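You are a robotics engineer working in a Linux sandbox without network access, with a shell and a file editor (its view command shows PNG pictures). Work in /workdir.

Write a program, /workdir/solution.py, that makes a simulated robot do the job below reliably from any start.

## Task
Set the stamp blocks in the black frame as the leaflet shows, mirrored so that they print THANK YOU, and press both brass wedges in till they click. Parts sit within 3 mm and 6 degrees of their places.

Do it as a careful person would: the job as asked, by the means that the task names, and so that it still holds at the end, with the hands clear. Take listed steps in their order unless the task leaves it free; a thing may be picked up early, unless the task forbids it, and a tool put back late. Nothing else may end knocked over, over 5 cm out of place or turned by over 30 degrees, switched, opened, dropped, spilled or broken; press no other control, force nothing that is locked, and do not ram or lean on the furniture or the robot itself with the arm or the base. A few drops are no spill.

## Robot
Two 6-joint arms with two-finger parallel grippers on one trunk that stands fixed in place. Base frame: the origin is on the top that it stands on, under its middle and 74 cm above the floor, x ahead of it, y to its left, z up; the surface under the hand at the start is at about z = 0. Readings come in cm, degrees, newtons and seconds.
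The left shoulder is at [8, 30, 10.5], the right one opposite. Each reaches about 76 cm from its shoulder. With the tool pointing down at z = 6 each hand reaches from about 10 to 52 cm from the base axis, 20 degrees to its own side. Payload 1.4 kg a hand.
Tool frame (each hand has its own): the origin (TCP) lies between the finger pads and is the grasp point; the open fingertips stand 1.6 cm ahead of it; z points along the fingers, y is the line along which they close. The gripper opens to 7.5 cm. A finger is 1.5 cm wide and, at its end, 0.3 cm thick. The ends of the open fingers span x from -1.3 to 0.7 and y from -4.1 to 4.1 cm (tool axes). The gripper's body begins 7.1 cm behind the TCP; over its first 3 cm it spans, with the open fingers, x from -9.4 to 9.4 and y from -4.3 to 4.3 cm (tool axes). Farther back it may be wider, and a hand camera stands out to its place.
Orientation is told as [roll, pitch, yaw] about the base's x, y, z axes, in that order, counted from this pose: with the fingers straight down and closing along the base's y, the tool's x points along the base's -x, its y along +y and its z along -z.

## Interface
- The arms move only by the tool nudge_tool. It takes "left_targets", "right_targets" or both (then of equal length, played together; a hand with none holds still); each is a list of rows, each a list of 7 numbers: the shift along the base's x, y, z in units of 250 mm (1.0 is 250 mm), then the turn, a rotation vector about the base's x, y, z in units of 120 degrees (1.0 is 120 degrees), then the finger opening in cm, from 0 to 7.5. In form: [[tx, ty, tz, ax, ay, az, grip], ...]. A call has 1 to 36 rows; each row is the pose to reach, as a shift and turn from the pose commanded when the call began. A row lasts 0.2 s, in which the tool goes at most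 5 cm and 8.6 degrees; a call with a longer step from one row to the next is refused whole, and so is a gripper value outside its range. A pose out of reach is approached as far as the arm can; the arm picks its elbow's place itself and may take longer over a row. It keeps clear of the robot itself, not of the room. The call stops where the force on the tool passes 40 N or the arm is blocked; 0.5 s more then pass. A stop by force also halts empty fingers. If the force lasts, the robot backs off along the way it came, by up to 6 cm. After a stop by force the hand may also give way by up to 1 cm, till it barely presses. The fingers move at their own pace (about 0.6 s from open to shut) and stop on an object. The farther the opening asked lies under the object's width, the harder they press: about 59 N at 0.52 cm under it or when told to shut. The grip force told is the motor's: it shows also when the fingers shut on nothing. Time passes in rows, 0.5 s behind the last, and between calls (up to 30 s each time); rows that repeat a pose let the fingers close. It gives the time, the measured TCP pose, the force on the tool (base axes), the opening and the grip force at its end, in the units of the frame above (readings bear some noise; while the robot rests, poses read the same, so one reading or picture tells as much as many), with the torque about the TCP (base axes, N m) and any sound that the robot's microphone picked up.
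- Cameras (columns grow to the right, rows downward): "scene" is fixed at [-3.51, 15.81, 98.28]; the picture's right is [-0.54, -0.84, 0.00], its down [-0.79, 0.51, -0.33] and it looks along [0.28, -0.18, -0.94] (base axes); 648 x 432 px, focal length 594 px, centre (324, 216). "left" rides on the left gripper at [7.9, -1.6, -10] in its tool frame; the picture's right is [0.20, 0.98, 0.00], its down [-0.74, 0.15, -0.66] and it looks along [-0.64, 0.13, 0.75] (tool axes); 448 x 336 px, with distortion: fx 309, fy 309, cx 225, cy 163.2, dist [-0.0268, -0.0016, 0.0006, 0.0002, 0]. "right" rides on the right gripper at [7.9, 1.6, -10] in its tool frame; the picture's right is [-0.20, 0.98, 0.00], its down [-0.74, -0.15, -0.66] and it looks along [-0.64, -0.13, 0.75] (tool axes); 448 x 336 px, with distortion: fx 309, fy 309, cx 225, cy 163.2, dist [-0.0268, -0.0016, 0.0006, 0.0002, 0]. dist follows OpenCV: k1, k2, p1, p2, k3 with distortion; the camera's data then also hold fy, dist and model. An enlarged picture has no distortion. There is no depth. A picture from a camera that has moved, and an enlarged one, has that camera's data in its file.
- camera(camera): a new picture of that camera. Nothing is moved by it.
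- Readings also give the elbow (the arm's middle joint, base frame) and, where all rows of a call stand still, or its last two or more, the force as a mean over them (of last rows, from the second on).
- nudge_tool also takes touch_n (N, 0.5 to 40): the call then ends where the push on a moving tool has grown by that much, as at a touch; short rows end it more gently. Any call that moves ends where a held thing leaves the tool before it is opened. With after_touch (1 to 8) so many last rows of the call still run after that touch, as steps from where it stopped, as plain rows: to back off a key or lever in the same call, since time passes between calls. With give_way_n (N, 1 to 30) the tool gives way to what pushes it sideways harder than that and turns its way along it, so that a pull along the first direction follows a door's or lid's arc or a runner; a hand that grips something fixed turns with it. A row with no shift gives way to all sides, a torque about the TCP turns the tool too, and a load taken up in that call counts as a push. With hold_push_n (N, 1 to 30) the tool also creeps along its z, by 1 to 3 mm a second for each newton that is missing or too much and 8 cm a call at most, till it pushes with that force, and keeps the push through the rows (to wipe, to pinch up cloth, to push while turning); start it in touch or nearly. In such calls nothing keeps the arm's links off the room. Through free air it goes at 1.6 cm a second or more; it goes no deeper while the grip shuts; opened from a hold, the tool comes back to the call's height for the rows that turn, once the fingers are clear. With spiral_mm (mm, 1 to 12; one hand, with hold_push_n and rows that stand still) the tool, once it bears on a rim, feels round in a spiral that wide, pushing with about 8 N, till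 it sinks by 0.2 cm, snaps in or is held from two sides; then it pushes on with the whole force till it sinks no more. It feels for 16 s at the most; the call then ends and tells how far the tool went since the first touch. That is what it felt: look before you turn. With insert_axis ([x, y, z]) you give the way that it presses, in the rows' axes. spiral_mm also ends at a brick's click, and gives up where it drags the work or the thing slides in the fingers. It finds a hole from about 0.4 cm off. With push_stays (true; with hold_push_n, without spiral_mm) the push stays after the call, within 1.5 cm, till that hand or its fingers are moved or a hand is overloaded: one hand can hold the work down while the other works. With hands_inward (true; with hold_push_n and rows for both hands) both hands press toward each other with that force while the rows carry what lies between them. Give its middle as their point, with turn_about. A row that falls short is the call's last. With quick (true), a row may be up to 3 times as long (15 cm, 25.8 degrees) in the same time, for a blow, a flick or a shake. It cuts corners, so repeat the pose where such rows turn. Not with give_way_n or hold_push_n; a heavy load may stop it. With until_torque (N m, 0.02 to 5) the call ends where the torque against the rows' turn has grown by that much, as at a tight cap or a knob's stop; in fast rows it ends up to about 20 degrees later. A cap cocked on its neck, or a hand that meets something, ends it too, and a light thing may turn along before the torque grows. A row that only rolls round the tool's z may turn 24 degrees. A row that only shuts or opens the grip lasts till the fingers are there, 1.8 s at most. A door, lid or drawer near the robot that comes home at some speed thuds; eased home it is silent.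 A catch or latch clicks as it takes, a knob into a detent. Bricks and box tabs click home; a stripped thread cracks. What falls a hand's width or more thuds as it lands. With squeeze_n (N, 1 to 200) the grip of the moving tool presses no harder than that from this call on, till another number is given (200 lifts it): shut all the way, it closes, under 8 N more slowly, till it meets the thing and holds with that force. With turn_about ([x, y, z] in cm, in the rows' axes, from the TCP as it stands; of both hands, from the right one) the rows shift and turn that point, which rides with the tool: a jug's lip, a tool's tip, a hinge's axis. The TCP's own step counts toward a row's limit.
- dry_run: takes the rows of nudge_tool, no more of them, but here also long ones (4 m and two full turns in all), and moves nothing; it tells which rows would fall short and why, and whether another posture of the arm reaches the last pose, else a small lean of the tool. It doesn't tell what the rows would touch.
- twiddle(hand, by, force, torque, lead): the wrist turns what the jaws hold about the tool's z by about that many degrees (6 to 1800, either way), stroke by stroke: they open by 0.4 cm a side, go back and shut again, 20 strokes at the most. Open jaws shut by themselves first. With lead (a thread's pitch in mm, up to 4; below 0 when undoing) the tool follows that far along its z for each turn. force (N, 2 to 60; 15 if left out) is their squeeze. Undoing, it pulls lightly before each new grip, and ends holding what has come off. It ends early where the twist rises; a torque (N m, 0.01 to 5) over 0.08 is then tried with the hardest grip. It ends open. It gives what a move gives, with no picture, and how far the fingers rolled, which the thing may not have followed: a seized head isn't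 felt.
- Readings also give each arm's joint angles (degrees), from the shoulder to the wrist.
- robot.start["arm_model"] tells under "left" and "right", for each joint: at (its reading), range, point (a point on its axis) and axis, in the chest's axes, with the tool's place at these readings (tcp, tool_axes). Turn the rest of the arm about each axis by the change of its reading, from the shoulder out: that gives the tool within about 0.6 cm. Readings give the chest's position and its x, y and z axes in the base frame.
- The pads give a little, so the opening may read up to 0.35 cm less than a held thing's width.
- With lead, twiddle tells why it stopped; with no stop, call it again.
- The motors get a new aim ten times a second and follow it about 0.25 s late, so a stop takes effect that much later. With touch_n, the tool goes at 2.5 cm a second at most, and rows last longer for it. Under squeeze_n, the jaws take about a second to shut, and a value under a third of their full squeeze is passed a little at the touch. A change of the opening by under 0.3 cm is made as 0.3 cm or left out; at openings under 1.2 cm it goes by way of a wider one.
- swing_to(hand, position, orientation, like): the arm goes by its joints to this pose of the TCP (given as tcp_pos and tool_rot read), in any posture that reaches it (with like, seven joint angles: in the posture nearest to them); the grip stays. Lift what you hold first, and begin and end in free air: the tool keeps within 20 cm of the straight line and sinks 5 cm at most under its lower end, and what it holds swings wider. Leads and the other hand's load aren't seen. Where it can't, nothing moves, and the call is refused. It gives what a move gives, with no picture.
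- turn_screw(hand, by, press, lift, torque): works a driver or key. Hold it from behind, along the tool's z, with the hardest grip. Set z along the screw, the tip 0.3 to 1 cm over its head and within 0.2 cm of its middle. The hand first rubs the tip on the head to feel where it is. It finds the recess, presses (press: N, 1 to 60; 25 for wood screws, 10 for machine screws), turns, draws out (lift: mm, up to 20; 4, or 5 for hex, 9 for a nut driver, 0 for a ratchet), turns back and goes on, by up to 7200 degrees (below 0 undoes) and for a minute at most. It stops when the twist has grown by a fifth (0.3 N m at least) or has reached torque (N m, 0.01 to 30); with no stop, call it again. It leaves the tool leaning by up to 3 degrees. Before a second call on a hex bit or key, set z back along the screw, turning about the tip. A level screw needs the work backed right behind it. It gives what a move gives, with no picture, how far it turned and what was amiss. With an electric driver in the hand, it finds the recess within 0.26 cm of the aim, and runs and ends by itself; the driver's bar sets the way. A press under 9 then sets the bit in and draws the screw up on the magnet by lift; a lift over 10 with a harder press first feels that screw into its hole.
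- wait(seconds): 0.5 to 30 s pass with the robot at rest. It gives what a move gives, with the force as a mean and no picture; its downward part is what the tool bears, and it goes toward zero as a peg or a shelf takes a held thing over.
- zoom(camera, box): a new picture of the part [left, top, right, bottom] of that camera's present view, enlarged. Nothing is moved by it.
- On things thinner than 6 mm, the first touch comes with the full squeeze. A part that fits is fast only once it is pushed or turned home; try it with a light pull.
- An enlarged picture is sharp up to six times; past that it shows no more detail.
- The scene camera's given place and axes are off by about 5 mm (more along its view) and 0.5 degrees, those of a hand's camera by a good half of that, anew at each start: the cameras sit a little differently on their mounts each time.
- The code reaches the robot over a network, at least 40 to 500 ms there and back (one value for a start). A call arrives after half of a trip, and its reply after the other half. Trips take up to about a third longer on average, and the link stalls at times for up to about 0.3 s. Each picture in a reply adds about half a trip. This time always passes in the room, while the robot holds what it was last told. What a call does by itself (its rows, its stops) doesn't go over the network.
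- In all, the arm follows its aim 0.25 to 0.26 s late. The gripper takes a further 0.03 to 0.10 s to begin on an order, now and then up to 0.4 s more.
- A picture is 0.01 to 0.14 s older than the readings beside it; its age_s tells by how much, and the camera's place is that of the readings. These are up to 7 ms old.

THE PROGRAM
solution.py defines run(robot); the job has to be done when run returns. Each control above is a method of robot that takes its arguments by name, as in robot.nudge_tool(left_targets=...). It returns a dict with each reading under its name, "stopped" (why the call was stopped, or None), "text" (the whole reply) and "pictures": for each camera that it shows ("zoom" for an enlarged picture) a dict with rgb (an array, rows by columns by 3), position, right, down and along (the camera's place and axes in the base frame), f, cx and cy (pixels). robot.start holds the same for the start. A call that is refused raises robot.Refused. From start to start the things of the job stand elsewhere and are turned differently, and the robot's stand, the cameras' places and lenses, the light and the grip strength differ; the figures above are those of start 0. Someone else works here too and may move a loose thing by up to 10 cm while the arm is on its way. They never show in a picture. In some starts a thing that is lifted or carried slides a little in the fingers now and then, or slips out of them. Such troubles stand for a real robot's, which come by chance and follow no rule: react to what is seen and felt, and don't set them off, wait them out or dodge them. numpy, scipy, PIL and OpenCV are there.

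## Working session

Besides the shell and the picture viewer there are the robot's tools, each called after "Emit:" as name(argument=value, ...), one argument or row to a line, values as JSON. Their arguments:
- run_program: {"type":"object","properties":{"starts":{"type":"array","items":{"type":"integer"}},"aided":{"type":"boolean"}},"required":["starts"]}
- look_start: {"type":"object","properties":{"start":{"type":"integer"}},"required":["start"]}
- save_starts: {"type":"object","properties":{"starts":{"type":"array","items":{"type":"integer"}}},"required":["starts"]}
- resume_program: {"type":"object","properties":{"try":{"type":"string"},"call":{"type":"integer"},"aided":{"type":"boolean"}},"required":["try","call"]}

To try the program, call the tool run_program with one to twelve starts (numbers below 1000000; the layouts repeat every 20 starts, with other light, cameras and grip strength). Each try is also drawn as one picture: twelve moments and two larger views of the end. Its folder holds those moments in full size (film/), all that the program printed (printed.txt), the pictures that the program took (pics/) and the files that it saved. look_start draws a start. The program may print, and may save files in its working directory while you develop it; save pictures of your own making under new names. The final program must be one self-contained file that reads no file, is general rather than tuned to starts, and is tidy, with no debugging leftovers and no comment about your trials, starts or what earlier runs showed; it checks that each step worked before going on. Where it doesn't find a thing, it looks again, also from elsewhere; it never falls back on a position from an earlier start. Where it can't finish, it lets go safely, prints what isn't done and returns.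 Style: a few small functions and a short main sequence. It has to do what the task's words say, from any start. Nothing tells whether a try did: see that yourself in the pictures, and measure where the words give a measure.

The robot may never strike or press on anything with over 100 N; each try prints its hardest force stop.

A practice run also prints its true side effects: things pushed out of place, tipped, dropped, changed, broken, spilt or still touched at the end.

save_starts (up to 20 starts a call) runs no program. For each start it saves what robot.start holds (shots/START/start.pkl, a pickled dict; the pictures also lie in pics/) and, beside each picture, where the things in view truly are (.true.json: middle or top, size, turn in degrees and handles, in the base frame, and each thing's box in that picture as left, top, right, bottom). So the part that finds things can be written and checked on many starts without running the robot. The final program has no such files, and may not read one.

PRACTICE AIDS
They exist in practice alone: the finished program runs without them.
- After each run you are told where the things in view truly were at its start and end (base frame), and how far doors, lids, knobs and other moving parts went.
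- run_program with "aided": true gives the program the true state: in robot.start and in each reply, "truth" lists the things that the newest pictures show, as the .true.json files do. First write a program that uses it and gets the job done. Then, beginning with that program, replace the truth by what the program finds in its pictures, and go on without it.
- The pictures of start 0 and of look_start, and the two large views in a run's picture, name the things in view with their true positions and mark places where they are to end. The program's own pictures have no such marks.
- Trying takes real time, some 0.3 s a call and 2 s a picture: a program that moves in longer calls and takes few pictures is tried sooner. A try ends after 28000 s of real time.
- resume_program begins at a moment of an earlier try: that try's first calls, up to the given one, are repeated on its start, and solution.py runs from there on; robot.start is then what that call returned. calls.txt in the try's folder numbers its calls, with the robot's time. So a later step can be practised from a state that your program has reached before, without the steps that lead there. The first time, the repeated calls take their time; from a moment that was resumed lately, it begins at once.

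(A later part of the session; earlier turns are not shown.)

```bash
cd /workdir && cat dev/src/a_head.py dev/src/b_kin.py dev/src/h_plan.py
```

```text
"""Sets the stamp blocks and the two wedges in the frame, in the leaflet's order.

The grid on the craft mat tells where a hand's camera truly is, and so calibrates the arms as they
work. Parts are measured by fitting boxes to their edges. A planner finds the grips, with stops on
the mat where a part has to be stood up, turned round or passed to the other hand.
Lengths are in cm, angles in degrees; poses are 4 x 4 matrices, often stacked.
"""
import cv2
import numpy as np
from scipy import ndimage
from scipy.spatial.transform import Rotation

X, Y, Z = np.eye(3)
norm = np.linalg.norm
inv = np.linalg.inv


class Trouble(Exception):
    """A step did not work out."""


# ---------------------------------------------------------------- poses

def pose(place=(0, 0, 0), axes=np.eye(3)):
    place = np.asarray(place, float)
    out = np.zeros(np.broadcast_shapes(place.shape[:-1], axes.shape[:-2]) + (4, 4))
    out[..., :3, :3], out[..., :3, 3], out[..., 3, 3] = axes, place, 1
    return out


def turn(axis, degrees=1.0):
    vectors = np.radians(np.asarray(degrees, float))[..., None] * axis
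    return pose(axes=Rotation.from_rotvec(vectors.reshape(-1, 3)).as_matrix().reshape(vectors.shape + (3,)))


def stepped(frames, step):
    """The poses shifted by step[:3] and turned about their own origin by the vector step[3:]."""
    return pose(frames[..., :3, 3] + step[..., :3], (turn(step[..., 3:]) @ frames)[..., :3, :3])


def between(first, second):
    """The step that leads from the first pose to the second."""
    axes = second[..., :3, :3] @ np.swapaxes(first[..., :3, :3], -1, -2)
    vectors = Rotation.from_matrix(axes.reshape(-1, 3, 3)).as_rotvec(degrees=True)
    return np.concatenate([second[..., :3, 3] - first[..., :3, 3], vectors.reshape(axes.shape[:-1])], -1)


def apart(first, second):
    """How far two poses are apart; ten degrees count as a centimetre."""
    return norm(between(first, second) / np.repeat([1, 10], 3), axis=-1)


def carried(frames, points):
    return points @ np.swapaxes(frames[..., :3, :3], -1, -2) + frames[..., None, :3, 3]


def unit(vectors):
    return vectors / np.maximum(norm(vectors, axis=-1, keepdims=True), 1e-9)


def lattice(*values):
    return np.stack(np.meshgrid(*values, indexing='ij'), -1).reshape(-1, len(values))


# ---------------------------------------------------------------- the arms' build

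DOWN = turn(Y, 180)
SHOULDER = np.array([2.0, 0, 10.5])
UPPER_ARM, FOREARM, FOREARM_BEND, WRIST = 26.4, 25.22, 13.76, 7.4
TCP = np.array([4.39, 0, 16.63])
LOWEST = np.array([-140, -88, 22, -88, -88, -118])
HIGHEST = np.array([140, 118, 175, 88, 88, 118])


def forward(joints):
    """Tool pose and the poses of the six joints, seen from the arm's foot."""
    swing, shoulder, elbow, wrist, roll, spin = np.moveaxis(joints, -1, 0)
    links = [turn(Z, swing)]
    for offset, axis, angle in ((SHOULDER, Y, shoulder), (UPPER_ARM * Z, Y, elbow - FOREARM_BEND),
                                (FOREARM * Z, Y, wrist + FOREARM_BEND - 180), (-WRIST * Z, X, roll), (0 * Z, Z, spin)):
        links.append(links[-1] @ pose(offset) @ turn(axis, angle))
    return links[-1] @ DOWN @ pose(TCP), np.stack(links, -3)


def backward(tool):
    """Joint angles for tool poses seen from the arm's foot; not a number where it is too far."""
    centre = tool[..., :3, 3] - tool[..., :3, :3] @ TCP
    swing = np.degrees(np.arctan2(centre[..., 1], centre[..., 0]))
    axes = turn(Z, -swing) @ tool @ DOWN
    pitch = np.arctan2(axes[..., 0, 2], axes[..., 2, 2])
    out = norm(centre[..., :2], axis=-1) + WRIST * np.sin(pitch) - SHOULDER[0]
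    up = centre[..., 2] + WRIST * np.cos(pitch) - SHOULDER[2]
    cosine = (out ** 2 + up ** 2 - UPPER_ARM ** 2 - FOREARM ** 2) / (2 * UPPER_ARM * FOREARM)
    bend = np.arccos(np.where(np.abs(cosine) < 1, cosine, np.nan))
    shoulder = np.arctan2(out, up) - np.arctan2(FOREARM * np.sin(bend), UPPER_ARM + FOREARM * np.cos(bend))
    shoulder, elbow = np.degrees(shoulder), np.degrees(bend) + FOREARM_BEND
    roll = np.degrees(np.arcsin(np.clip(-axes[..., 1, 2], -1, 1)))
    spin = np.degrees(np.arctan2(axes[..., 1, 0], axes[..., 1, 1]))
    return np.stack([swing, shoulder, elbow, np.degrees(pitch) + 180 - shoulder - elbow, roll, spin], -1)


def joint_room(joints):
    """Degrees left to the nearest end of a joint's range."""
    return np.nan_to_num(np.minimum(joints - LOWEST, HIGHEST - joints).min(-1), nan=-90)


def torques(joints, point, force):
    """What a force at a point of the tool does to each joint, in N cm."""
    tool, links = forward(joints)
    axes = (links[..., :3, :3] @ np.array([Z, Y, Y, Y, X, Z])[..., None])[..., 0]
    return (np.cross(axes, carried(tool, point[None]) - links[..., :3, 3]) * force[..., None, :]).sum(-1)


class Calibration:
    """A Kalman filter for what parts an arm's readings from the truth.

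    Its state has six numbers each for: the foot's pose, the camera's mount, and per joint the
    offset, the sag under the hand's weight, the play taken up by that weight, the play taken up
    by the last move, and a rest that is forgotten as the joint moves on.
    """
    MEAN = np.array([[0, 0, -.3, 0, -.8, 0], [0] * 6, [0] * 6, [0, .012, .006, .03, .035, 0],
                     [0, 0, 0, .05, .07, .04], [-.1, -.02, 0, 0, -.04, -.03], [0] * 6])
    SPREAD = np.array([[1.5, 1.5, .4, .5, .5, 1], [.25] * 6, [.8, .5, .6, 2.5, 2.5, 3.5], [0, .008, .008, .01, .012, 0],
                       [0, 0, 0, .06, .06, .1], [.05, .04, .04, .04, .05, .08], [.07, .05, .07, .1, .1, .15]])

    def __init__(self, foot, mount):
        self.foot, self.mount = foot, mount
        self.state = self.MEAN.copy()
        self.covariance = np.diag(self.SPREAD.ravel() ** 2)
        self.joints, self.heading = np.zeros(6), np.zeros(6)

    def heading_for(self, joints):
        return np.clip(self.heading + (joints - self.joints) / .4, -1, 1)

    def moved(self, joints):
        keep = np.ones((7, 6))
        keep[6] = np.exp(-np.abs(joints - self.joints) / 25 - norm(joints - self.joints) / 100)
        self.state *= keep
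        self.covariance = self.covariance * np.outer(keep, keep) + np.diag(((1 - keep ** 2) * self.SPREAD ** 2).ravel())
        self.joints, self.heading = joints, self.heading_for(joints)

    def errors(self, joints, state):
        lever = torques(joints, np.array([-3.8, 0, -11]), -Z)
        terms = np.stack(np.broadcast_arrays(1.0, lever, np.tanh(lever / .2), self.heading_for(joints), 1.0), -2)
        return (state[..., 2:, :] * terms).sum(-2)

    def tool(self, joints, state=None):
        """Where the tool truly is at these joint readings."""
        state = self.state if state is None else state
        return stepped(self.foot, state[..., 0, :]) @ forward(joints + self.errors(joints, state))[0]

    def camera(self, joints, state=None):
        state = self.state if state is None else state
        return self.tool(joints, state) @ stepped(self.mount, state[..., 1, :])

    def joints_for(self, tool, rough=False):
        """The joint readings at which the tool truly has these poses."""
        joints = backward(inv(stepped(self.foot, self.state[0])) @ tool)
        near = joints - self.state[2]
        return near if rough else joints - self.errors(np.nan_to_num(near), self.state)

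    def slopes(self, state):
        camera = self.camera(self.joints, state)
        nudged = self.camera(self.joints, state + 1e-4 * np.eye(42).reshape(42, 7, 6))
        return camera, between(camera, nudged).T / 1e-4

    def doubt(self):
        """Covariance of the camera's pose."""
        slopes = self.slopes(self.state)[1]
        return slopes @ self.covariance @ slopes.T

    def learn(self, seen, noise):
        """Takes in a measured camera pose, unless it is too far from the expected one."""
        state = self.state
        for _ in range(3):
            camera, slopes = self.slopes(state)
            surprise = between(camera, seen) + slopes @ (state - self.state).ravel()
            weights = inv(slopes @ self.covariance @ slopes.T + noise)
            gain = self.covariance @ slopes.T @ weights
            state = self.state + (gain @ surprise).reshape(7, 6)
        if surprise @ weights @ surprise > 80:
            return False
        self.state, self.covariance = state, self.covariance - gain @ slopes @ self.covariance
        return True


# ---------------------------------------------------------------- planning grips and stops

HOVER = 4.0
PLAY = 1.1
STOP_COST = 2.5


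class Slot:
    """The place of one part in the frame."""

    def __init__(self, room, row, index):
        self.room, self.row, self.name = room, row, ROWS[row][index]
        x, half = 1.6 * index - CHANNEL[0], (WEDGE if self.name == 'wedge' else BLOCK).half
        self.local = pose([x + half[0] + .012 * index, CHANNEL_Y[row], half[2]])

    @property
    def pose(self):
        return self.room.frame @ self.local

    def takes(self, part):
        return part.sure and part.name == self.name


def grips(shape):
    """Tool poses in a part's axes, and what each costs for the little that its pads cover."""
    closings = np.array([turn(Z, 0), turn(Z, 180), turn(Z, 90), turn(Z, -90), turn(X, 90), turn(X, -90)])
    leans = np.add.outer([0, 15, 30, 36, 40, 50, 54, 60, 75], [0, 90, 180, 270]).ravel()
    axes = (closings[:, None] @ turn(Y, leans) @ DOWN).reshape(-1, 4, 4)
    middles = np.clip(-np.multiply.outer([0, .6, 1.3], axes[:, :3, 2]), .32 - shape.half, shape.half - .32)
    tools = (pose(middles) @ axes @ pose([-.07, 0, .5 - TIP])).reshape(-1, 4, 4)
    x, z = lattice(np.arange(-3, .7, .1), np.arange(-1.5, TIP, .1)).T
    pad = np.c_[x, 0 * x, z][x > -.55 - .9 * (TIP - z)]
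    covered = (np.abs(carried(tools, pad)) < shape.half).all(-1).sum(1) * .01
    return tools[covered > .6], 1 / covered[covered > .6]


GRIPS = {shape: grips(shape) for shape in (BLOCK, WEDGE)}
SKEWS = pose(Z) @ turn(unit(lattice((-1, 0, 1), [0], (-1, 0, 1))), 16) @ pose(-Z)


def width(shape, grip):
    return 2 * np.abs(grip[..., :3, 1]) @ shape.half


def backed_off(tools, distance=HOVER):
    return pose(distance * unit(Z - tools[..., :3, 2])) @ tools


def strain(arm, part, frames, grip, more_boxes=()):
    """What it costs to hold a part at these poses by these grips; infinite where that can't be done."""
    tools, (least, steepest) = frames @ grip, (.12, 56) if grip.size > 16 else (-.1, 62)
    lean = np.degrees(np.arccos(np.clip(-tools[..., 2, 2], -1, 1)))
    cost, ok = (lean / 45) ** 2, lean < steepest
    for failure in arm.failures:
        cost += 4 * (norm(tools[..., :3, 3] - failure[:3, 3], axis=-1) < 1.5) * ((tools * failure)[..., :3, :3].sum((-1, -2)) > 2.9)
    if ok.any():
        joints = arm.calibration.joints_for(np.array([tools[ok], backed_off(tools[ok])]), rough=True)
        room_left = joint_room(joints).min(0)
        cost[ok] += 4 * (1 - room_left.clip(0, 18) / 18) ** 2
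        ok[ok] = room_left > 3
    if ok.any():
        opening = np.broadcast_to(width(part.shape, grip) + PLAY, ok.shape)[ok]
        down, over = joints[:, room_left > 3]
        gaps = arm.gaps(down, opening, arm.room.boxes(arm, part) + list(more_boxes), .5)
        own = np.minimum(arm.own_gaps(down, opening), arm.own_gaps(over, OPEN))
        cost[ok] += .08 / gaps.clip(.05) + 5 * np.exp(-own / .7)
        ok[ok] = (gaps > least) & (own > -.4)
    return np.where(ok, cost, np.inf)


def seating_strain(arm, part, slot, grip):
    """The same for a part in its slot, flipped as each of its twins; the fingers must not touch its neighbour."""
    neighbours = [(other.pose, other.shape.half + [-.15, .9, 0]) for other in arm.room.parts
                  if other.seated and norm(other.place - slot.pose[:3, 3]) < 2.5]
    return np.where(np.abs(grip[:, 1, 1]) > .9, 1.5 * strain(arm, part, slot.pose @ part.twins[:, None], grip, neighbours), np.inf)


def stops(room, part):
    """Poses on free spots of the mat: upright or, for a part that isn't, also lying."""
    places = carried(room.mat, lattice(np.arange(-20, 20.1, 2), np.arange(-9, 9.1, 2), [1.2]))
    gaps = np.min([box_gap(places, *box) for box in room.solids(part)], 0)
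    merits, chosen = gaps.clip(0, 4.5) - norm(places - (room.frame[:3, 3] + part.place) / 2, axis=1) / 20, []
    for _ in range(7):
        chosen.append(places[merits.argmax()])
        merits[norm(places - chosen[-1], axis=1) < 7] -= 3
    rests = [pose()] + ([turn(X, 90), turn(X, -90), turn(Y, 90), turn(Y, -90)] if part.pose[2, 2] < .8 else [])
    frames = (pose(np.array(chosen))[:, None, None] @ turn(Z, np.arange(0, 360, 30))[:, None] @ np.array(rests)).reshape(-1, 4, 4)
    frames[:, 2, 3] = MAT[2] + np.abs(frames[:, 2, :3]) @ part.shape.half
    return frames


def onward(arms, part, slot, frames):
    """What it costs to get a part into its slot by way of a stop: from each of these, and held by each arm and grip."""
    tools, weakness = GRIPS[part.shape]
    table = np.array([strain(arm, part, frames[:, None], tools) for arm in arms])
    direct, held = np.array([seating_strain(arm, part, slot, tools).min(0) for arm in arms]), np.inf
    for _ in range(4):
        resting = STOP_COST + (table + (weakness + np.minimum(direct, held))[:, None]).min((0, 2))
        held = (table + resting[:, None]).min(1)
    return resting, held


def choose_grip(arms, part, slot):
    """The arm and the tool pose with which to take a part for the cheapest way to its slot; askew where it is tight."""
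    square, weakness = GRIPS[part.shape]
    for tools, penalty in ((square[None], 0), (square @ SKEWS[:, None], 2 * (SKEWS[:, 1, 1:2, None] < .99))):
        here = penalty + np.stack([weakness + strain(arm, part, part.pose, tools)
                                   + apart(arm.tool, backed_off(part.pose @ tools)).clip(0, 3) / 5 for arm in arms], 1)
        if here.min() < 4:
            break
    rest = np.array([seating_strain(arm, part, slot, square).min(0) + (0 if slot.takes(part) else np.inf) for arm in arms])
    if (here + rest).min() > here.min() + STOP_COST + 1:
        rest = np.minimum(rest, onward(arms, part, slot, stops(arms[0].room, part))[1])
    if np.isinf((here + rest).min()):
        arms[0].room.forget(part, 5)
        raise Trouble('there is no room for the fingers')
    skew, side, best = np.unravel_index((here + rest).argmin(), here.shape)
    return arms[side], part.pose @ tools[skew, best]


def choose_place(arms, arm, slot):
    """The stop at which to set down the part in the hand, or None if it can go straight to its slot."""
    part, grip = arm.load, inv(arm.hold)[None]
    direct = seating_strain(arm, part, slot, grip)[:, 0] + (0 if slot.takes(part) else np.inf)
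    if direct.min() > STOP_COST + 1:
        frames = stops(arm.room, part)
        total = strain(arm, part, frames, grip) + onward(arms, part, slot, frames)[0].clip(0, 99)
        if total.min() < direct.min():
            return frames[total.argmin()]
    if np.isinf(direct.min()):
        raise Trouble('the part cannot be set down')
    return None
```

```bash
cd /workdir && cat dev/src/i_work.py dev/src/j_main.py
```

```text
# ---------------------------------------------------------------- handling

def locate(arms, name):
    """The loose part of this name that was seen last, or else one that has to be stood up before it can be read."""
    room = arms[0].room

    def loose(wanted):
        return [part for part in room.parts[::-1] if part.name == wanted and not part.seated]

    for part in [part for part in room.parts if not part.seated]:
        if room.at_frame(part.place) or part.name is None and not loose(name):
            examine(arms, part)
    if not loose(name):
        survey(arms, lambda: loose(name), room.lost_at)
    for part in loose(name) + loose(None):
        examine(arms, part)
        if part in loose(name) + loose(None):
            return part
    raise Trouble('it was not found')


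def plan_grip(arms, part, slot):
    """Hovers over a part till a close look bears out the plan; gives the arm and the tool pose for the grip."""
    looked = None
    for _ in range(5):
        arm, tool = choose_grip(arms, part, slot)
        if looked is arm and apart(arm.tool, backed_off(tool)) < 1.4:
            return arm, tool
        arm.hover(tool, backed_off(tool))
        scan(arm)
        looked = arm
        if measure(arm, part.place, part) is not part:
            arm.room.forget(part)
            raise Trouble('the part is not where it was')
        if part.name not in (slot.name, None):
            raise Trouble('this is another block')
    raise Trouble('the part cannot be made out')


def squared(hold):
    """How a part sits once the fingers have shut on it: in the middle, with two faces flat on the pads."""
    normal = hold[:3, np.abs(hold[1, :3]).argmax()]
    return stepped(hold, np.r_[0, -hold[1, 3], 0, np.degrees(np.cross(normal * np.sign(normal[1]), Y))])


def take(arms, part, slot):
    """Grips a part, checks that by the finger opening and lifts it. Gives the arm."""
    arm, tool = plan_grip(arms, part, slot)
    size = width(part.shape, inv(part.pose) @ tool)
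    arm.goal, arm.retreat = tool, backed_off(tool)
    arm.set_grip(size + PLAY)
    arm.reach(backed_off(tool, 2), .25)
    arm.reach(tool, .12)
    arm.hold = squared(inv(arm.tool) @ part.pose)
    arm.set_grip(0)
    if not width(part.shape, inv(arm.hold)) - .45 < arm.opening < size + .2:
        arm.room.forget(part)
        arm.set_grip(size + PLAY)
        raise Trouble('the fingers did not close on the part')
    arm.load, arm.room.lost_at = part, None
    arm.withdraw()
    return arm


def see_load(arm):
    """Measures how the part sits between the fingers, where it may have slid. Tells whether that came out clearly."""
    part, view, tool = arm.load, arm.close_up(arm.load.place), arm.tool
    view.free[:] = 1
    axes = np.kron(np.eye(2), tool[:3, :3])
    spread = axes @ np.diag([.2, .15, .2, 1, 2, 1]) ** 2 @ axes.T
    near_finger, fits = pose([-2, np.sign(arm.mount[1, 3]) * (arm.opening / 2 + .95), -2.5]), []
    for aside, slide, pitch in lattice((-.15, 0, .15), (-.6, -.3, 0, .3), (-9, 0, 9)):
        hiders = [(tool @ pose(aside * Y) @ near_finger, (2.7, 1.1, 4.1))]
        start = tool @ stepped(arm.hold, np.array([.74 * slide, aside, .66 * slide, 0, pitch, 0]))
        found, support, _ = fit(view, part.shape, start, spread, .2, hiders)
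        fits.append((support + .3 * part.shows_sign(view, found, hiders) - .4 * abs(slide) - .04 * abs(pitch), support, found))
    _, support, found = max(fits, key=lambda entry: entry[0])
    if support > .25:
        arm.hold = inv(tool) @ found
    return support > .25


def release(arm):
    arm.let_up()
    arm.load, arm.retreat = None, backed_off(arm.tool)
    arm.set_grip(arm.opening + .2 + PLAY)
    arm.withdraw()


def put_down(arm, stop):
    """Sets the part in the hand down at a stop and looks at it there."""
    part = arm.load
    arm.hover(stop @ inv(arm.hold), backed_off(stop @ inv(arm.hold)))
    scan(arm)
    see_load(arm)
    tool = stop @ inv(arm.hold)
    if np.isinf(strain(arm, part, stop, inv(arm.hold)[None])) or min(box_gap(stop[:3, 3], *box) for box in arm.room.solids(part)) < 1.8:
        raise Trouble('the part cannot be set down there')
    arm.retreat = backed_off(tool)
    arm.reach(pose(.7 * Z) @ tool, .3)
    arm.glide([pose(-.1 * Z) @ tool], [-Z], .15)
    release(arm)
    part.seen_from = part.seen_from[:0]
    measure(arm, part.place, part)


WAYS_IN = {  # along, across, up, roll; the push along, across, up
    BLOCK: np.array([(.45, .25, .8, 8, 0, 0, -1.5), (.45, -.25, .8, 8, 0, -2, -1.5), (.45, -.2, .1, 8, 0, -.5, -3), (.45, 0, 0, 0, 0, 0, -1)]),
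    WEDGE: np.array([(0, .25, 1.4, 8, -1, 0, 0), (0, .25, .8, 8, -1, 0, -1.5), (0, -.25, .8, 8, -1, -2, -1.5),
                     (0, -.2, .25, 8, -.5, -.5, -4), (0, 0, .15, 0, 0, 0, -3)])}


def sink(arm, slot, tool, way):
    """Lands one edge of the part in the channel, slides that edge to the wall and lets the part sink along it."""
    arm.reach(tool(.45, *way[0, 1:2], 3, way[0, 3]), .4)
    arm.reach(tool(.45, *way[0, 1:2], 1.6, way[0, 3]), .2)
    arm.glide([tool(*row) for row in way[:, :4]], way[:, 4:] @ slot.pose[:3, :3].T, .2)
    return arm.load.place[2] - slot.pose[2, 3] < .45


def insert(arms, arm, slot):
    """Sets the part in the hand into its channel and slides it up to its neighbour."""
    part = arm.load
    twin = part.twins[seating_strain(arm, part, slot, inv(arm.hold)[None]).argmin()]

    def tool(along, across, up, roll=0):
        return slot.pose @ pose([along, across, up]) @ turn(X, roll) @ twin @ inv(arm.hold)

    arm.hover(tool(0, 0, 0), tool(.45, 0, 3.8))
    measure_frame(arms, arm)
    if not see_load(arm) or np.isinf(seating_strain(arm, part, slot, inv(arm.hold)[None]).min()):
        raise Trouble('the part has slid in the fingers')
    arm.retreat = tool(.45, 0, 3.8)
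    if not sink(arm, slot, tool, WAYS_IN[part.shape]):
        raise Trouble('the part did not go into the channel')
    if part.shape is BLOCK:
        arm.glide([tool(-.1, 0, .05)], [-1.5 * slot.pose[:3, 0]], .2)
    release(arm)
    part.pose = slot.pose @ twin


def sits(arm, part, slot):
    """Looks whether a part stands in its slot and shows the right sign the right way round."""
    view, hiders, sights = arm.close_up(part.place), arm.room.solids(but=part), []
    for shift in (0, .3, .6, .9):
        found, support, _ = fit(view, part.shape, pose(shift * slot.pose[:3, 0]) @ part.pose, np.diag([.12, .12, .05, 1.5, 1.5, 1.5]) ** 2, .2, hiders)
        sights.append((support + .45 * part.shows_sign(view, found, hiders) - .2 * shift, norm(found[:3, 3] - part.place)))
    return max(sights)[0] > .15 and max(sights)[1] < .42


def check_seat(arms, arm, part, slot):
    """Counts a part as seated if it looks so from where the hand is, or else from above."""
    if not sits(arm, part, slot):
        arm = look_at(arms, part.place, lambda eyes: unit(eyes - part.place)[:, 2].clip(0, .85) ** 2)
        arm.look()
        if not sits(arm, part, slot):
            measure(arm, part.place, part)
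            raise Trouble('the part does not sit in its slot')
    part.seated = True


def press(arms, slot):
    """Pushes a wedge down with the shut fingertips, harder each time, till it clicks."""
    room, clicks = arms[0].room, arms[0].room.clicks
    wedge = min(room.parts, key=lambda part: norm(part.place - slot.pose[:3, 3]))
    off_the_blocks = pose(lattice([.5, .25, .65, .25], [0], WEDGE.half[2:]))
    tips = off_the_blocks @ turn(Z, np.arange(0, 360, 90)) @ DOWN @ pose([-.07, 0, -TIP])
    costs = np.array([strain(arm, wedge, pose(Z) @ slot.pose, tips) + .3 * (arm is not room.busy) for arm in arms])
    side, best = np.unravel_index(costs.argmin(), costs.shape)
    arm = arms[side]

    def tool(up):
        return pose(up * Z) @ slot.pose @ tips[best]

    arm.hover(tool(1), tool(3))
    measure_frame(arms, arm)
    arm.retreat = tool(3)
    arm.set_grip(0)
    arm.reach(tool(.7), .15)
    arm.glide([tool(.1)], [-2 * Z], .2)
    for force in (15, 21, 27, 33, 39):
        if room.clicks <= clicks:
            arm.glide([pose(-.1 * Z) @ arm.tool], [-force * Z])
    arm.withdraw()
    arm.failures += [arm.goal] * (room.clicks <= clicks)


def lock(arms, slot):
    """Presses a row's wedge home, and the one before again if a click is still owing."""
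    for row in range(slot.row, -1, -1):
        if slot.room.clicks <= slot.row:
            press(arms, Slot(slot.room, row, ROWS[row].index('wedge')))
    if slot.room.clicks <= slot.row:
        raise Trouble('it did not click')


def advance(arms, slot):
    """Takes the part for a slot one step on: into the slot or to a stop. Tells whether it is in."""
    arm = next((arm for arm in arms if arm.load), None) or take(arms, locate(arms, slot.name), slot)
    part, stop = arm.load, choose_place(arms, arm, slot)
    if stop is not None:
        put_down(arm, stop)
        return False
    insert(arms, arm, slot)
    check_seat(arms, arm, part, slot)
    return True


def keep_trying(arms, step, slot):
    """Repeats a step till it is done; a goal at which it fails is shunned from then on."""
    for _ in range(16):
        for arm in arms:
            arm.goal = None
        try:
            if step(arms, slot) is not False:
                return
        except Trouble as trouble:
            print(f'{slot.name}: {trouble}')
            for arm in arms:
                arm.failures += [] if arm.goal is None else [arm.goal]
    raise Trouble(f'the {slot.name} could not be set')


def get_bearings(arms):
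    room = arms[0].room
    for arm in arms:
        arm.park()
    room.views.append(View(arms[0].robot.camera(camera='scene')['pictures']['scene']))
    survey(arms, lambda: False)
    room.find_frame()
    room.find_leaflet()
    room.parts = [part for part in room.parts if room.on_table(part.place)]


def clear_away(arms):
    """Sets down whatever is still held and takes the hands away."""
    for arm in sorted(arms, key=lambda arm: arm is not arm.room.busy):
        for _ in range(6):
            try:
                if arm.load:
                    frames = stops(arm.room, arm.load)
                    put_down(arm, frames[strain(arm, arm.load, frames, inv(arm.hold)[None]).argmin()])
                if arm is arm.room.busy:
                    arm.park()
            except Trouble:
                arm.failures += [] if arm.goal is None else [arm.goal]


def run(robot):
    room = Room(find_mat(View(robot.start['pictures']['scene'])))
    arms = [Arm(robot, name, room) for name in ('left', 'right')]
    slots = [Slot(room, row, index) for row, index in np.ndindex(2, 6)]
    try:
        get_bearings(arms)
        while slots:
            keep_trying(arms, advance, slots[0])
            if slots[0].name == 'wedge':
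                keep_trying(arms, lock, slots[0])
            slots.pop(0)
    except Trouble as trouble:
        print(f'Not done: {", ".join(slot.name for slot in slots)} ({trouble})')
    clear_away(arms)
```

```bash
cd /workdir && cat dev/src/f_arm.py dev/src/g_scan.py
```

```text
# ---------------------------------------------------------------- moving and looking

OPEN = 7.5
INWARD_SWING = 81
FRICTION = np.array([.18, .28, .26, .35, .35, .26])
STIFFNESS = np.array([140, 140, 140, 17.5, 17.5, 17.5])  # N cm a degree
CHANCE = np.random.default_rng(0)


class Arm:
    """One arm. Tool poses given to it and told by it are true ones; joint angles are as its motors read them."""

    def __init__(self, robot, name, room):
        self.robot, self.name, self.room = robot, name, room
        self.side = 1 if name == 'left' else -1
        self.foot = pose([*robot.start['arm_model'][name]['point'][0][:2], 0])
        self.command, self.lens = self.reading(robot.start), View(robot.start['pictures'][name])
        self.mount = inv(self.command) @ self.lens.pose
        self.calibration, self.doubts = Calibration(self.foot, self.mount), 0
        self.grip, self.opening, self.load, self.hold = OPEN, OPEN, None, None
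        self.goal, self.retreat, self.failures, self.push = None, None, [], 0 * Z
        self.note(self.command)

    def reading(self, reply):
        axes = Rotation.from_euler('xyz', reply[self.name + '_tool_rot'], degrees=True).as_matrix()
        return pose(reply[self.name + '_tcp_pos'], axes) @ DOWN

    def note(self, reading):
        self.joints = backward(inv(self.foot) @ reading)
        self.calibration.moved(self.joints)
        if self.load:
            self.load.pose = self.tool @ self.hold

    @property
    def tool(self):
        return self.calibration.tool(self.joints)

    def nudge(self, commands):
        """Runs through these commanded poses."""
        steps = between(self.command, np.array(commands)) / np.repeat([25, 120], 3)
        try:
            reply = self.robot.nudge_tool(**{self.name + '_targets': np.c_[steps, [self.grip] * len(steps)].tolist()})
        except self.robot.Refused:
            raise Trouble('a move was refused') from None
        halted = reply['stopped'] or 'out of reach' in reply['text']
        self.command, self.push = (self.reading(reply), 0 * Z) if halted else (commands[-1], self.push)
        self.room.clicks += reply['text'].count('snap') - reply['text'].count('pop')
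        self.opening = reply[self.name + '_opening']
        self.note(self.reading(reply))
        if self.load and self.opening < .7:
            self.room.forget(self.load)
            self.load = None
            raise Trouble('the part has slipped out of the fingers')
        if halted:
            raise Trouble('the hand was stopped')

        self.grip = opening
        self.nudge([self.command])

    def led(self, rows):
        """The commands for these joint angles: each joint is led by as much as friction holds it back."""
        lead = backward(inv(self.foot) @ self.command) - self.joints
        heading, aims = np.clip(np.nan_to_num(lead) / FRICTION, -1, 1), []
        extra = np.clip(np.nan_to_num(lead) - heading * FRICTION, -FRICTION, FRICTION)
        for before, joints in zip([self.joints, *rows], rows):
            heading = np.clip(heading + (joints - before) / .08, -1, 1)
            aims.append(joints + heading * FRICTION + extra * (extra * heading > 0) * np.exp(-np.abs(joints - self.joints)))
        return self.foot @ forward(np.array(aims))[0]

    def follow(self, paths, pace):
        """Runs along paths of closely spaced joint angles, easing in and out; pace is the share of the top speed."""
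        rows = []
        for path in paths:
            tools = forward(path)[0]
            steps = between(tools[:-1], tools[1:])
            way = np.r_[0, np.maximum(norm(steps[:, :3], axis=1) / 4, norm(steps[:, 3:], axis=1) / 6.5).cumsum()] / pace
            marks = way[-1] * np.sin(np.linspace(0, np.pi / 2, int(way[-1] * np.pi / 2) + 2)[1:-1]) ** 2
            rows += list(path[np.r_[np.searchsorted(way, marks), -1, -1]])
        commands = self.led(rows)
        for piece in np.array_split(commands, len(commands) // 36 + 1):
            self.nudge(piece)

    def joints_for(self, tools):
        joints = self.calibration.joints_for(tools)
        if joint_room(joints).min() < -1:
            raise Trouble('a pose is out of reach')
        return joints

    def glide(self, tools, pushes, pace=.3):
        """Goes in straight lines through these poses, pushing at each with a force in newtons."""
        shares, point, paths = np.linspace(0, 1, 60)[:, None], self.hold[:3, 3] if self.load else TIP * Z, []
        for start, end, before, push in zip([self.tool, *tools], tools, [self.push, *pushes], pushes):
            joints = self.joints_for(stepped(start, shares * between(start, end)))
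            paths.append(joints + torques(joints, point, before + shares * (push - before)) / STIFFNESS)
        self.push = pushes[-1]
        self.follow(paths, pace)

    def let_up(self):
        """Ends a push without leaving the spot."""
        if self.push.any():
            self.glide([self.tool], [0 * Z], .5)

    def reach(self, tool, within):
        """Goes straight to a pose close by and corrects till it is within so many centimetres."""
        for _ in range(4):
            if apart(self.tool, tool) > within:
                self.glide([tool], [0 * Z])
        if apart(self.tool, tool) > within + .35:
            raise Trouble('something holds the hand up')

    def gaps(self, joints, opening, boxes, most):
        """How far hand and forearm keep off the boxes at these joint angles."""
        tools, links = forward(joints + self.calibration.state[2])
        foot = stepped(self.foot, self.calibration.state[0])
        wrists = links[..., 3, :, :] @ turn(Y, 180 - FOREARM_BEND - joints[..., 3])
        return np.minimum(hand_gaps(foot @ tools, self.side, opening, boxes, most), clearance(foot @ wrists, FOREARM_BALLS, boxes, most))

    def own_gaps(self, joints, opening):
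        """How much nearer the robot would let the hand come to its own upper arm, its foot or the trunk."""
        tools, links = forward(joints)
        return np.min([hand_gaps(inv(links[..., 1, :, :]) @ tools, self.side, opening, [UPPER_ARM_CORE], 6.9) - 3.9,
                       hand_gaps(tools, self.side, opening, [FOOT_CORE], 5.75) - 2.75, (INWARD_SWING + self.side * joints[..., 0]) / 3], 0)

    def free_air(self, joints):
        """How far the arm and its load keep off everything, and above low things, at these joint angles."""
        boxes = self.room.boxes(self, self.load) + [(pose(), (99, 99, 2))]
        opening = self.opening if self.load else OPEN
        gaps = np.minimum(self.gaps(joints, opening, boxes, 3), self.own_gaps(joints, opening) + 1)
        if self.load:
            gaps = np.minimum(gaps, clearance(self.calibration.tool(joints) @ self.hold, np.array([[0, 0, 0, 1.7]]), boxes, 3))
        return gaps

    def find_way(self, joints):
        """An arc through free air to these joint angles."""
        def paths(bends, count):
            shares = np.linspace(0, 1, count)[:, None, None]
            return self.joints + shares * (joints - self.joints) + np.sin(np.pi * shares) ** .6 * bends

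        span = min(1, np.abs(joints - self.joints).max() / 25)
        need = self.free_air(np.array([self.joints, joints])) - .3
        need = np.minimum(need + span * np.c_[0:8:25j, 8:0:25j], 2.2).min(1)[:, None]
        bends = np.outer([0, 4, 8, 13], [0, -span, 0, 0, 0, 0])
        for spread in (3, 6, 12, 24, 0):
            tried = paths(bends, 25)
            spare = np.minimum(self.free_air(tried) - need, joint_room(tried) + 1).min(0).clip(None, 0)
            best = bends[spare.argmax()]
            if spare.max() == 0:
                break
            bends = best + spread * CHANCE.normal(size=(100, 6)) * np.linspace(0, 1, 100)[:, None]
        if spare.max() < -1.2:
            raise Trouble('there is no free way')
        return paths(best, 1000)[:, 0]

    def withdraw(self):
        """Comes back up from where the hand went down."""
        retreat, self.retreat = self.retreat, None
        self.let_up()
        if retreat is not None:
            self.reach(retreat, 1)

    def travel(self, joints):
        """Goes to these joint angles once the other arm is parked, with open fingers unless they hold something."""
        if self.room.busy not in (None, self):
            self.room.busy.park()
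        self.room.busy = self
        self.withdraw()
        self.grip = 0 if self.load else OPEN
        self.follow([self.find_way(joints)], 1)
        miss = between(*self.foot @ forward(np.array([joints, self.joints]))[0])
        self.command = stepped(self.command, miss * np.clip(norm(miss[:3]) / .6, .2, 1))

    def hover(self, goal, over):
        """Goes to a pose over a goal; the goal is remembered in case it fails."""
        self.goal = goal
        self.travel(self.joints_for(over))

    def park(self):
        self.travel(self.joints_for(pose([25, 39 * self.side, 10.5]) @ DOWN))
        self.room.busy = None

    def masked(self, view):
        """Marks the fingers in a picture from this hand."""
        finger = np.r_[FINGER, [(-.6, 2.2, -5.6, 1.4)]] + [0, self.opening / 2, 0, 0]
        for balls in (finger, finger * [1, -1, 1, 1], np.array([(-.8, y, z, 1.5) for y in (-6, 6) for z in (-7.5, -9)])):
            rims = (balls[:, None, :3] + (balls[:, None, 3:] + .06) * unit(lattice(*[(-1, 0, 1)] * 3))).reshape(-1, 3)
            corners = view.pixels(carried(self.tool, rims)).clip(-9999, 9999).astype(np.int32)
            cv2.fillConvexPoly(view.free, cv2.convexHull(corners), 0)
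        return view

    def picture(self, points=None):
        """A picture without distortion: of the whole view, or enlarged round these points."""
        size = self.lens.size
        box = np.r_[0, 0, size]
        if points is not None:
            self.lens.pose = self.calibration.camera(self.joints)
            pixels = self.lens.pixels(points)
            extent = size * np.clip((np.ptp(pixels, axis=0) / size).max(), 1 / 6, 1)
            corner = np.clip((pixels.min(0) + pixels.max(0) - extent) / 2, 0, size - extent)
            box = np.r_[corner, corner + extent]
        view = View(self.robot.zoom(camera=self.name, box=[int(side) for side in box])['pictures']['zoom'])
        self.note(view.pose @ inv(self.mount))
        view.pose = self.calibration.camera(self.joints)
        return self.masked(view)

    def close_up(self, place):
        across = self.calibration.camera(self.joints)[:3, :2].T
        return self.picture(place + 2.6 * np.r_[across, -across])

    def look(self):
        """A picture of the whole view, which also corrects the calibration."""
        view = self.picture()
        seen = locate_camera(view, self.room.mat, self.calibration.doubt())
        if seen is not None:
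            self.doubts = 0 if self.calibration.learn(*seen) else self.doubts + 1
            if self.doubts > 1:
                self.calibration = Calibration(self.foot, self.mount)
                self.calibration.moved(self.joints)
                self.calibration.learn(*seen)
        view.pose = self.calibration.camera(self.joints)
        return view

    def viewpoints(self):
        """Some joint readings at which the camera looks down from free air, and its poses there."""
        joints = CHANCE.uniform([-105, -25, 45, 145, -40, -112], [35, 65, 160, 215, 40, 112], (16000, 6))
        joints[:, 0] *= self.side
        joints[:, 3] -= joints[:, 1] + joints[:, 2]
        joints = joints[joint_room(joints) > 4]
        cameras = self.calibration.camera(joints)
        tips = carried(cameras @ inv(self.mount), TIP * Z[None])[:, 0]
        good = (cameras[:, 2, 2] < -.6) & (cameras[:, 2, 3] < 29) & (tips[:, 2] > 7)
        good[good] = self.free_air(joints[good]) >= 2.2
        return joints[good], cameras[good]

    def sights(self, cameras, points):
        """How well cameras at these poses would show each point, from 0 to 1."""
        self.lens.pose, self.lens.free[:] = self.calibration.camera(self.joints), 0
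        self.lens.free[25:-25, 25:-25] = 1
        local = carried(inv(cameras), points)
        distance = norm(local, axis=-1)
        steep = (cameras[:, None, 2, 3] - points[:, 2]) / distance
        return self.masked(self.lens).shows(carried(self.lens.pose, local)) * (distance < 36) * ((steep - .4) * 5).clip(0, 1)


# ---------------------------------------------------------------- finding the parts

CELLS = lattice(np.arange(4, 54, 2.), np.arange(-40, 41, 2.), [.5])


def measure(arm, place, known=None):
    """Looks closely at a place and gives the part there, brought up to date, or None."""
    room, view = arm.room, arm.close_up(place)
    hiders = room.solids(but=known)
    merit, share, shape, found = find_part(view, room, place, hiders, known)
    there = [part for part in room.parts if norm(part.place - found[:3, 3]) < 1.2 or part is known]
    least = 1.2 if not known and room.height(found[None, :3, 3])[0] > MAT[2] else .55
    if merit < least or share < (.3 if known else .65) or any(part.seated for part in there) or not room.on_table(found[:3, 3]):
        return None
    part = next((part for part in there if part.shape is shape), None) or Part(shape, found)
    part.seen_at(view, found, hiders)
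    stale = there + [other for other in room.parts if shape is BLOCK and part.name and other.name == part.name and not other.seated]
    room.parts = [other for other in room.parts if other not in stale] + [part]
    return part


def scan(arm):
    """Looks round from where the hand is, notes new parts and looks again at doubtful ones.

    Gives the picture, or None if the camera's pose is too unsure for that.
    """
    view = arm.look()
    if np.trace(arm.calibration.doubt()[:3, :3]) > .5 ** 2:
        return None
    for part in [part for part in arm.room.parts if not (part.sure or part.seated or part is arm.load)]:
        if part in arm.room.parts and arm.sights(view.pose[None], part.place[None]) * part.novelty(view.eye[None]) > .25:
            measure(arm, part.place, part)
    for place in spots(view, arm.room):
        measure(arm, place)
    return view


def survey(arms, done, near=None):
    """Looks over the table with both hands, first near a place if one is given, until done() or all is seen."""
    room = arms[0].room
    wanted = np.ones(len(CELLS)) if near is None else .3 + 4 * (norm(CELLS - near, axis=1) < 13)
    on_mat = room.height(CELLS) > 0
    for arm in sorted(arms, key=lambda arm: arm is not room.busy):
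        own = (CELLS[:, 1] * arm.side > -1) | (arm is not room.busy)
        for _ in range(11):
            joints, cameras = arm.viewpoints()
            sights = arm.sights(cameras, CELLS)
            gains, grid = sights @ (wanted * own), sights @ on_mat
            settled_in = np.trace(arm.calibration.covariance[12:18, 12:18]) < 1.5
            best = (gains * (np.clip(grid / 20, .6, 1) if settled_in else np.clip(grid / 60, .1, 1))
                    / (1 + np.abs(joints - arm.joints).max(1) / 200)).argmax()
            if done() or gains[best] < 8:
                break
            arm.travel(joints[best])
            view = scan(arm)
            if view is not None:
                room.views.append(view)
                bare = sample(np.float32(~view.colours()[2]), view.pixels(CELLS))
                wanted *= 1 - arm.sights(view.pose[None], CELLS)[0] * (.6 + .4 * bare)


def look_at(arms, place, worth):
    """Brings a hand's camera to where it shows a place well; worth rates the camera's places."""
    options = []
    for arm in arms:
        joints, cameras = arm.viewpoints()
        eyes = cameras[:, :3, 3]
        merits = (arm.sights(cameras, place + lattice(*[(-1.5, 1.5)] * 2, [0])).min(1) * worth(eyes) / (15 + norm(eyes - place, axis=1))
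                  / (1 + np.abs(joints - arm.joints).max(1) / 300) * (1 if arm is arm.room.busy else .7))
        options.append((merits.max(), arm, joints[merits.argmax()]))
    _, arm, joints = max(options, key=lambda option: option[0])
    arm.travel(joints)
    return arm


def examine(arms, part):
    """Looks at a doubtful part from up to three new sides; forgets it if it isn't there."""
    room, misses = arms[0].room, 0
    for _ in range(3):
        if part.sure or part not in room.parts:
            return
        arm = look_at(arms, part.place, part.novelty)
        arm.look()
        if measure(arm, part.place, part) is None:
            misses += 1
            part.seen_from = np.r_[part.seen_from, unit(carried(inv(part.pose), arm.calibration.camera(arm.joints)[None, :3, 3]))]
            if misses > 1:
                room.forget(part)


def measure_frame(arms, arm):
    """Corrects the frame's pose by a picture from this hand; seeks it anew if it isn't there."""
    room, view = arm.room, arm.look()
    fits = [fit(view, FRAME, room.frame @ pose(shift), np.diag([.5, .5, .02, .1, .1, 3]) ** 2, .4, room.solids(but=FRAME))
            for shift in lattice(*[(-.6, 0, .6)] * 2, [0])]
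    found, support, share = max(fits, key=lambda entry: entry[1] - 2 * apart(room.frame, entry[0]))
    if share < .15:
        raise Trouble('the frame cannot be seen from here')
    top = carried(found, lattice(*[np.linspace(-.92, .92, 13)] * 2, [1]) * FRAME.half)
    if support < -2 * share or sample(view.on_mat, view.pixels(top[view.shows(top)])).mean() > .03:
        room.views = []
        survey(arms, lambda: False, room.frame[:3, 3])
        room.find_frame()
        raise Trouble('the frame is not where it was')
    room.move_frame(stepped(room.frame, between(room.frame, found) * [1, 1, 0, 0, 0, 1]))
```

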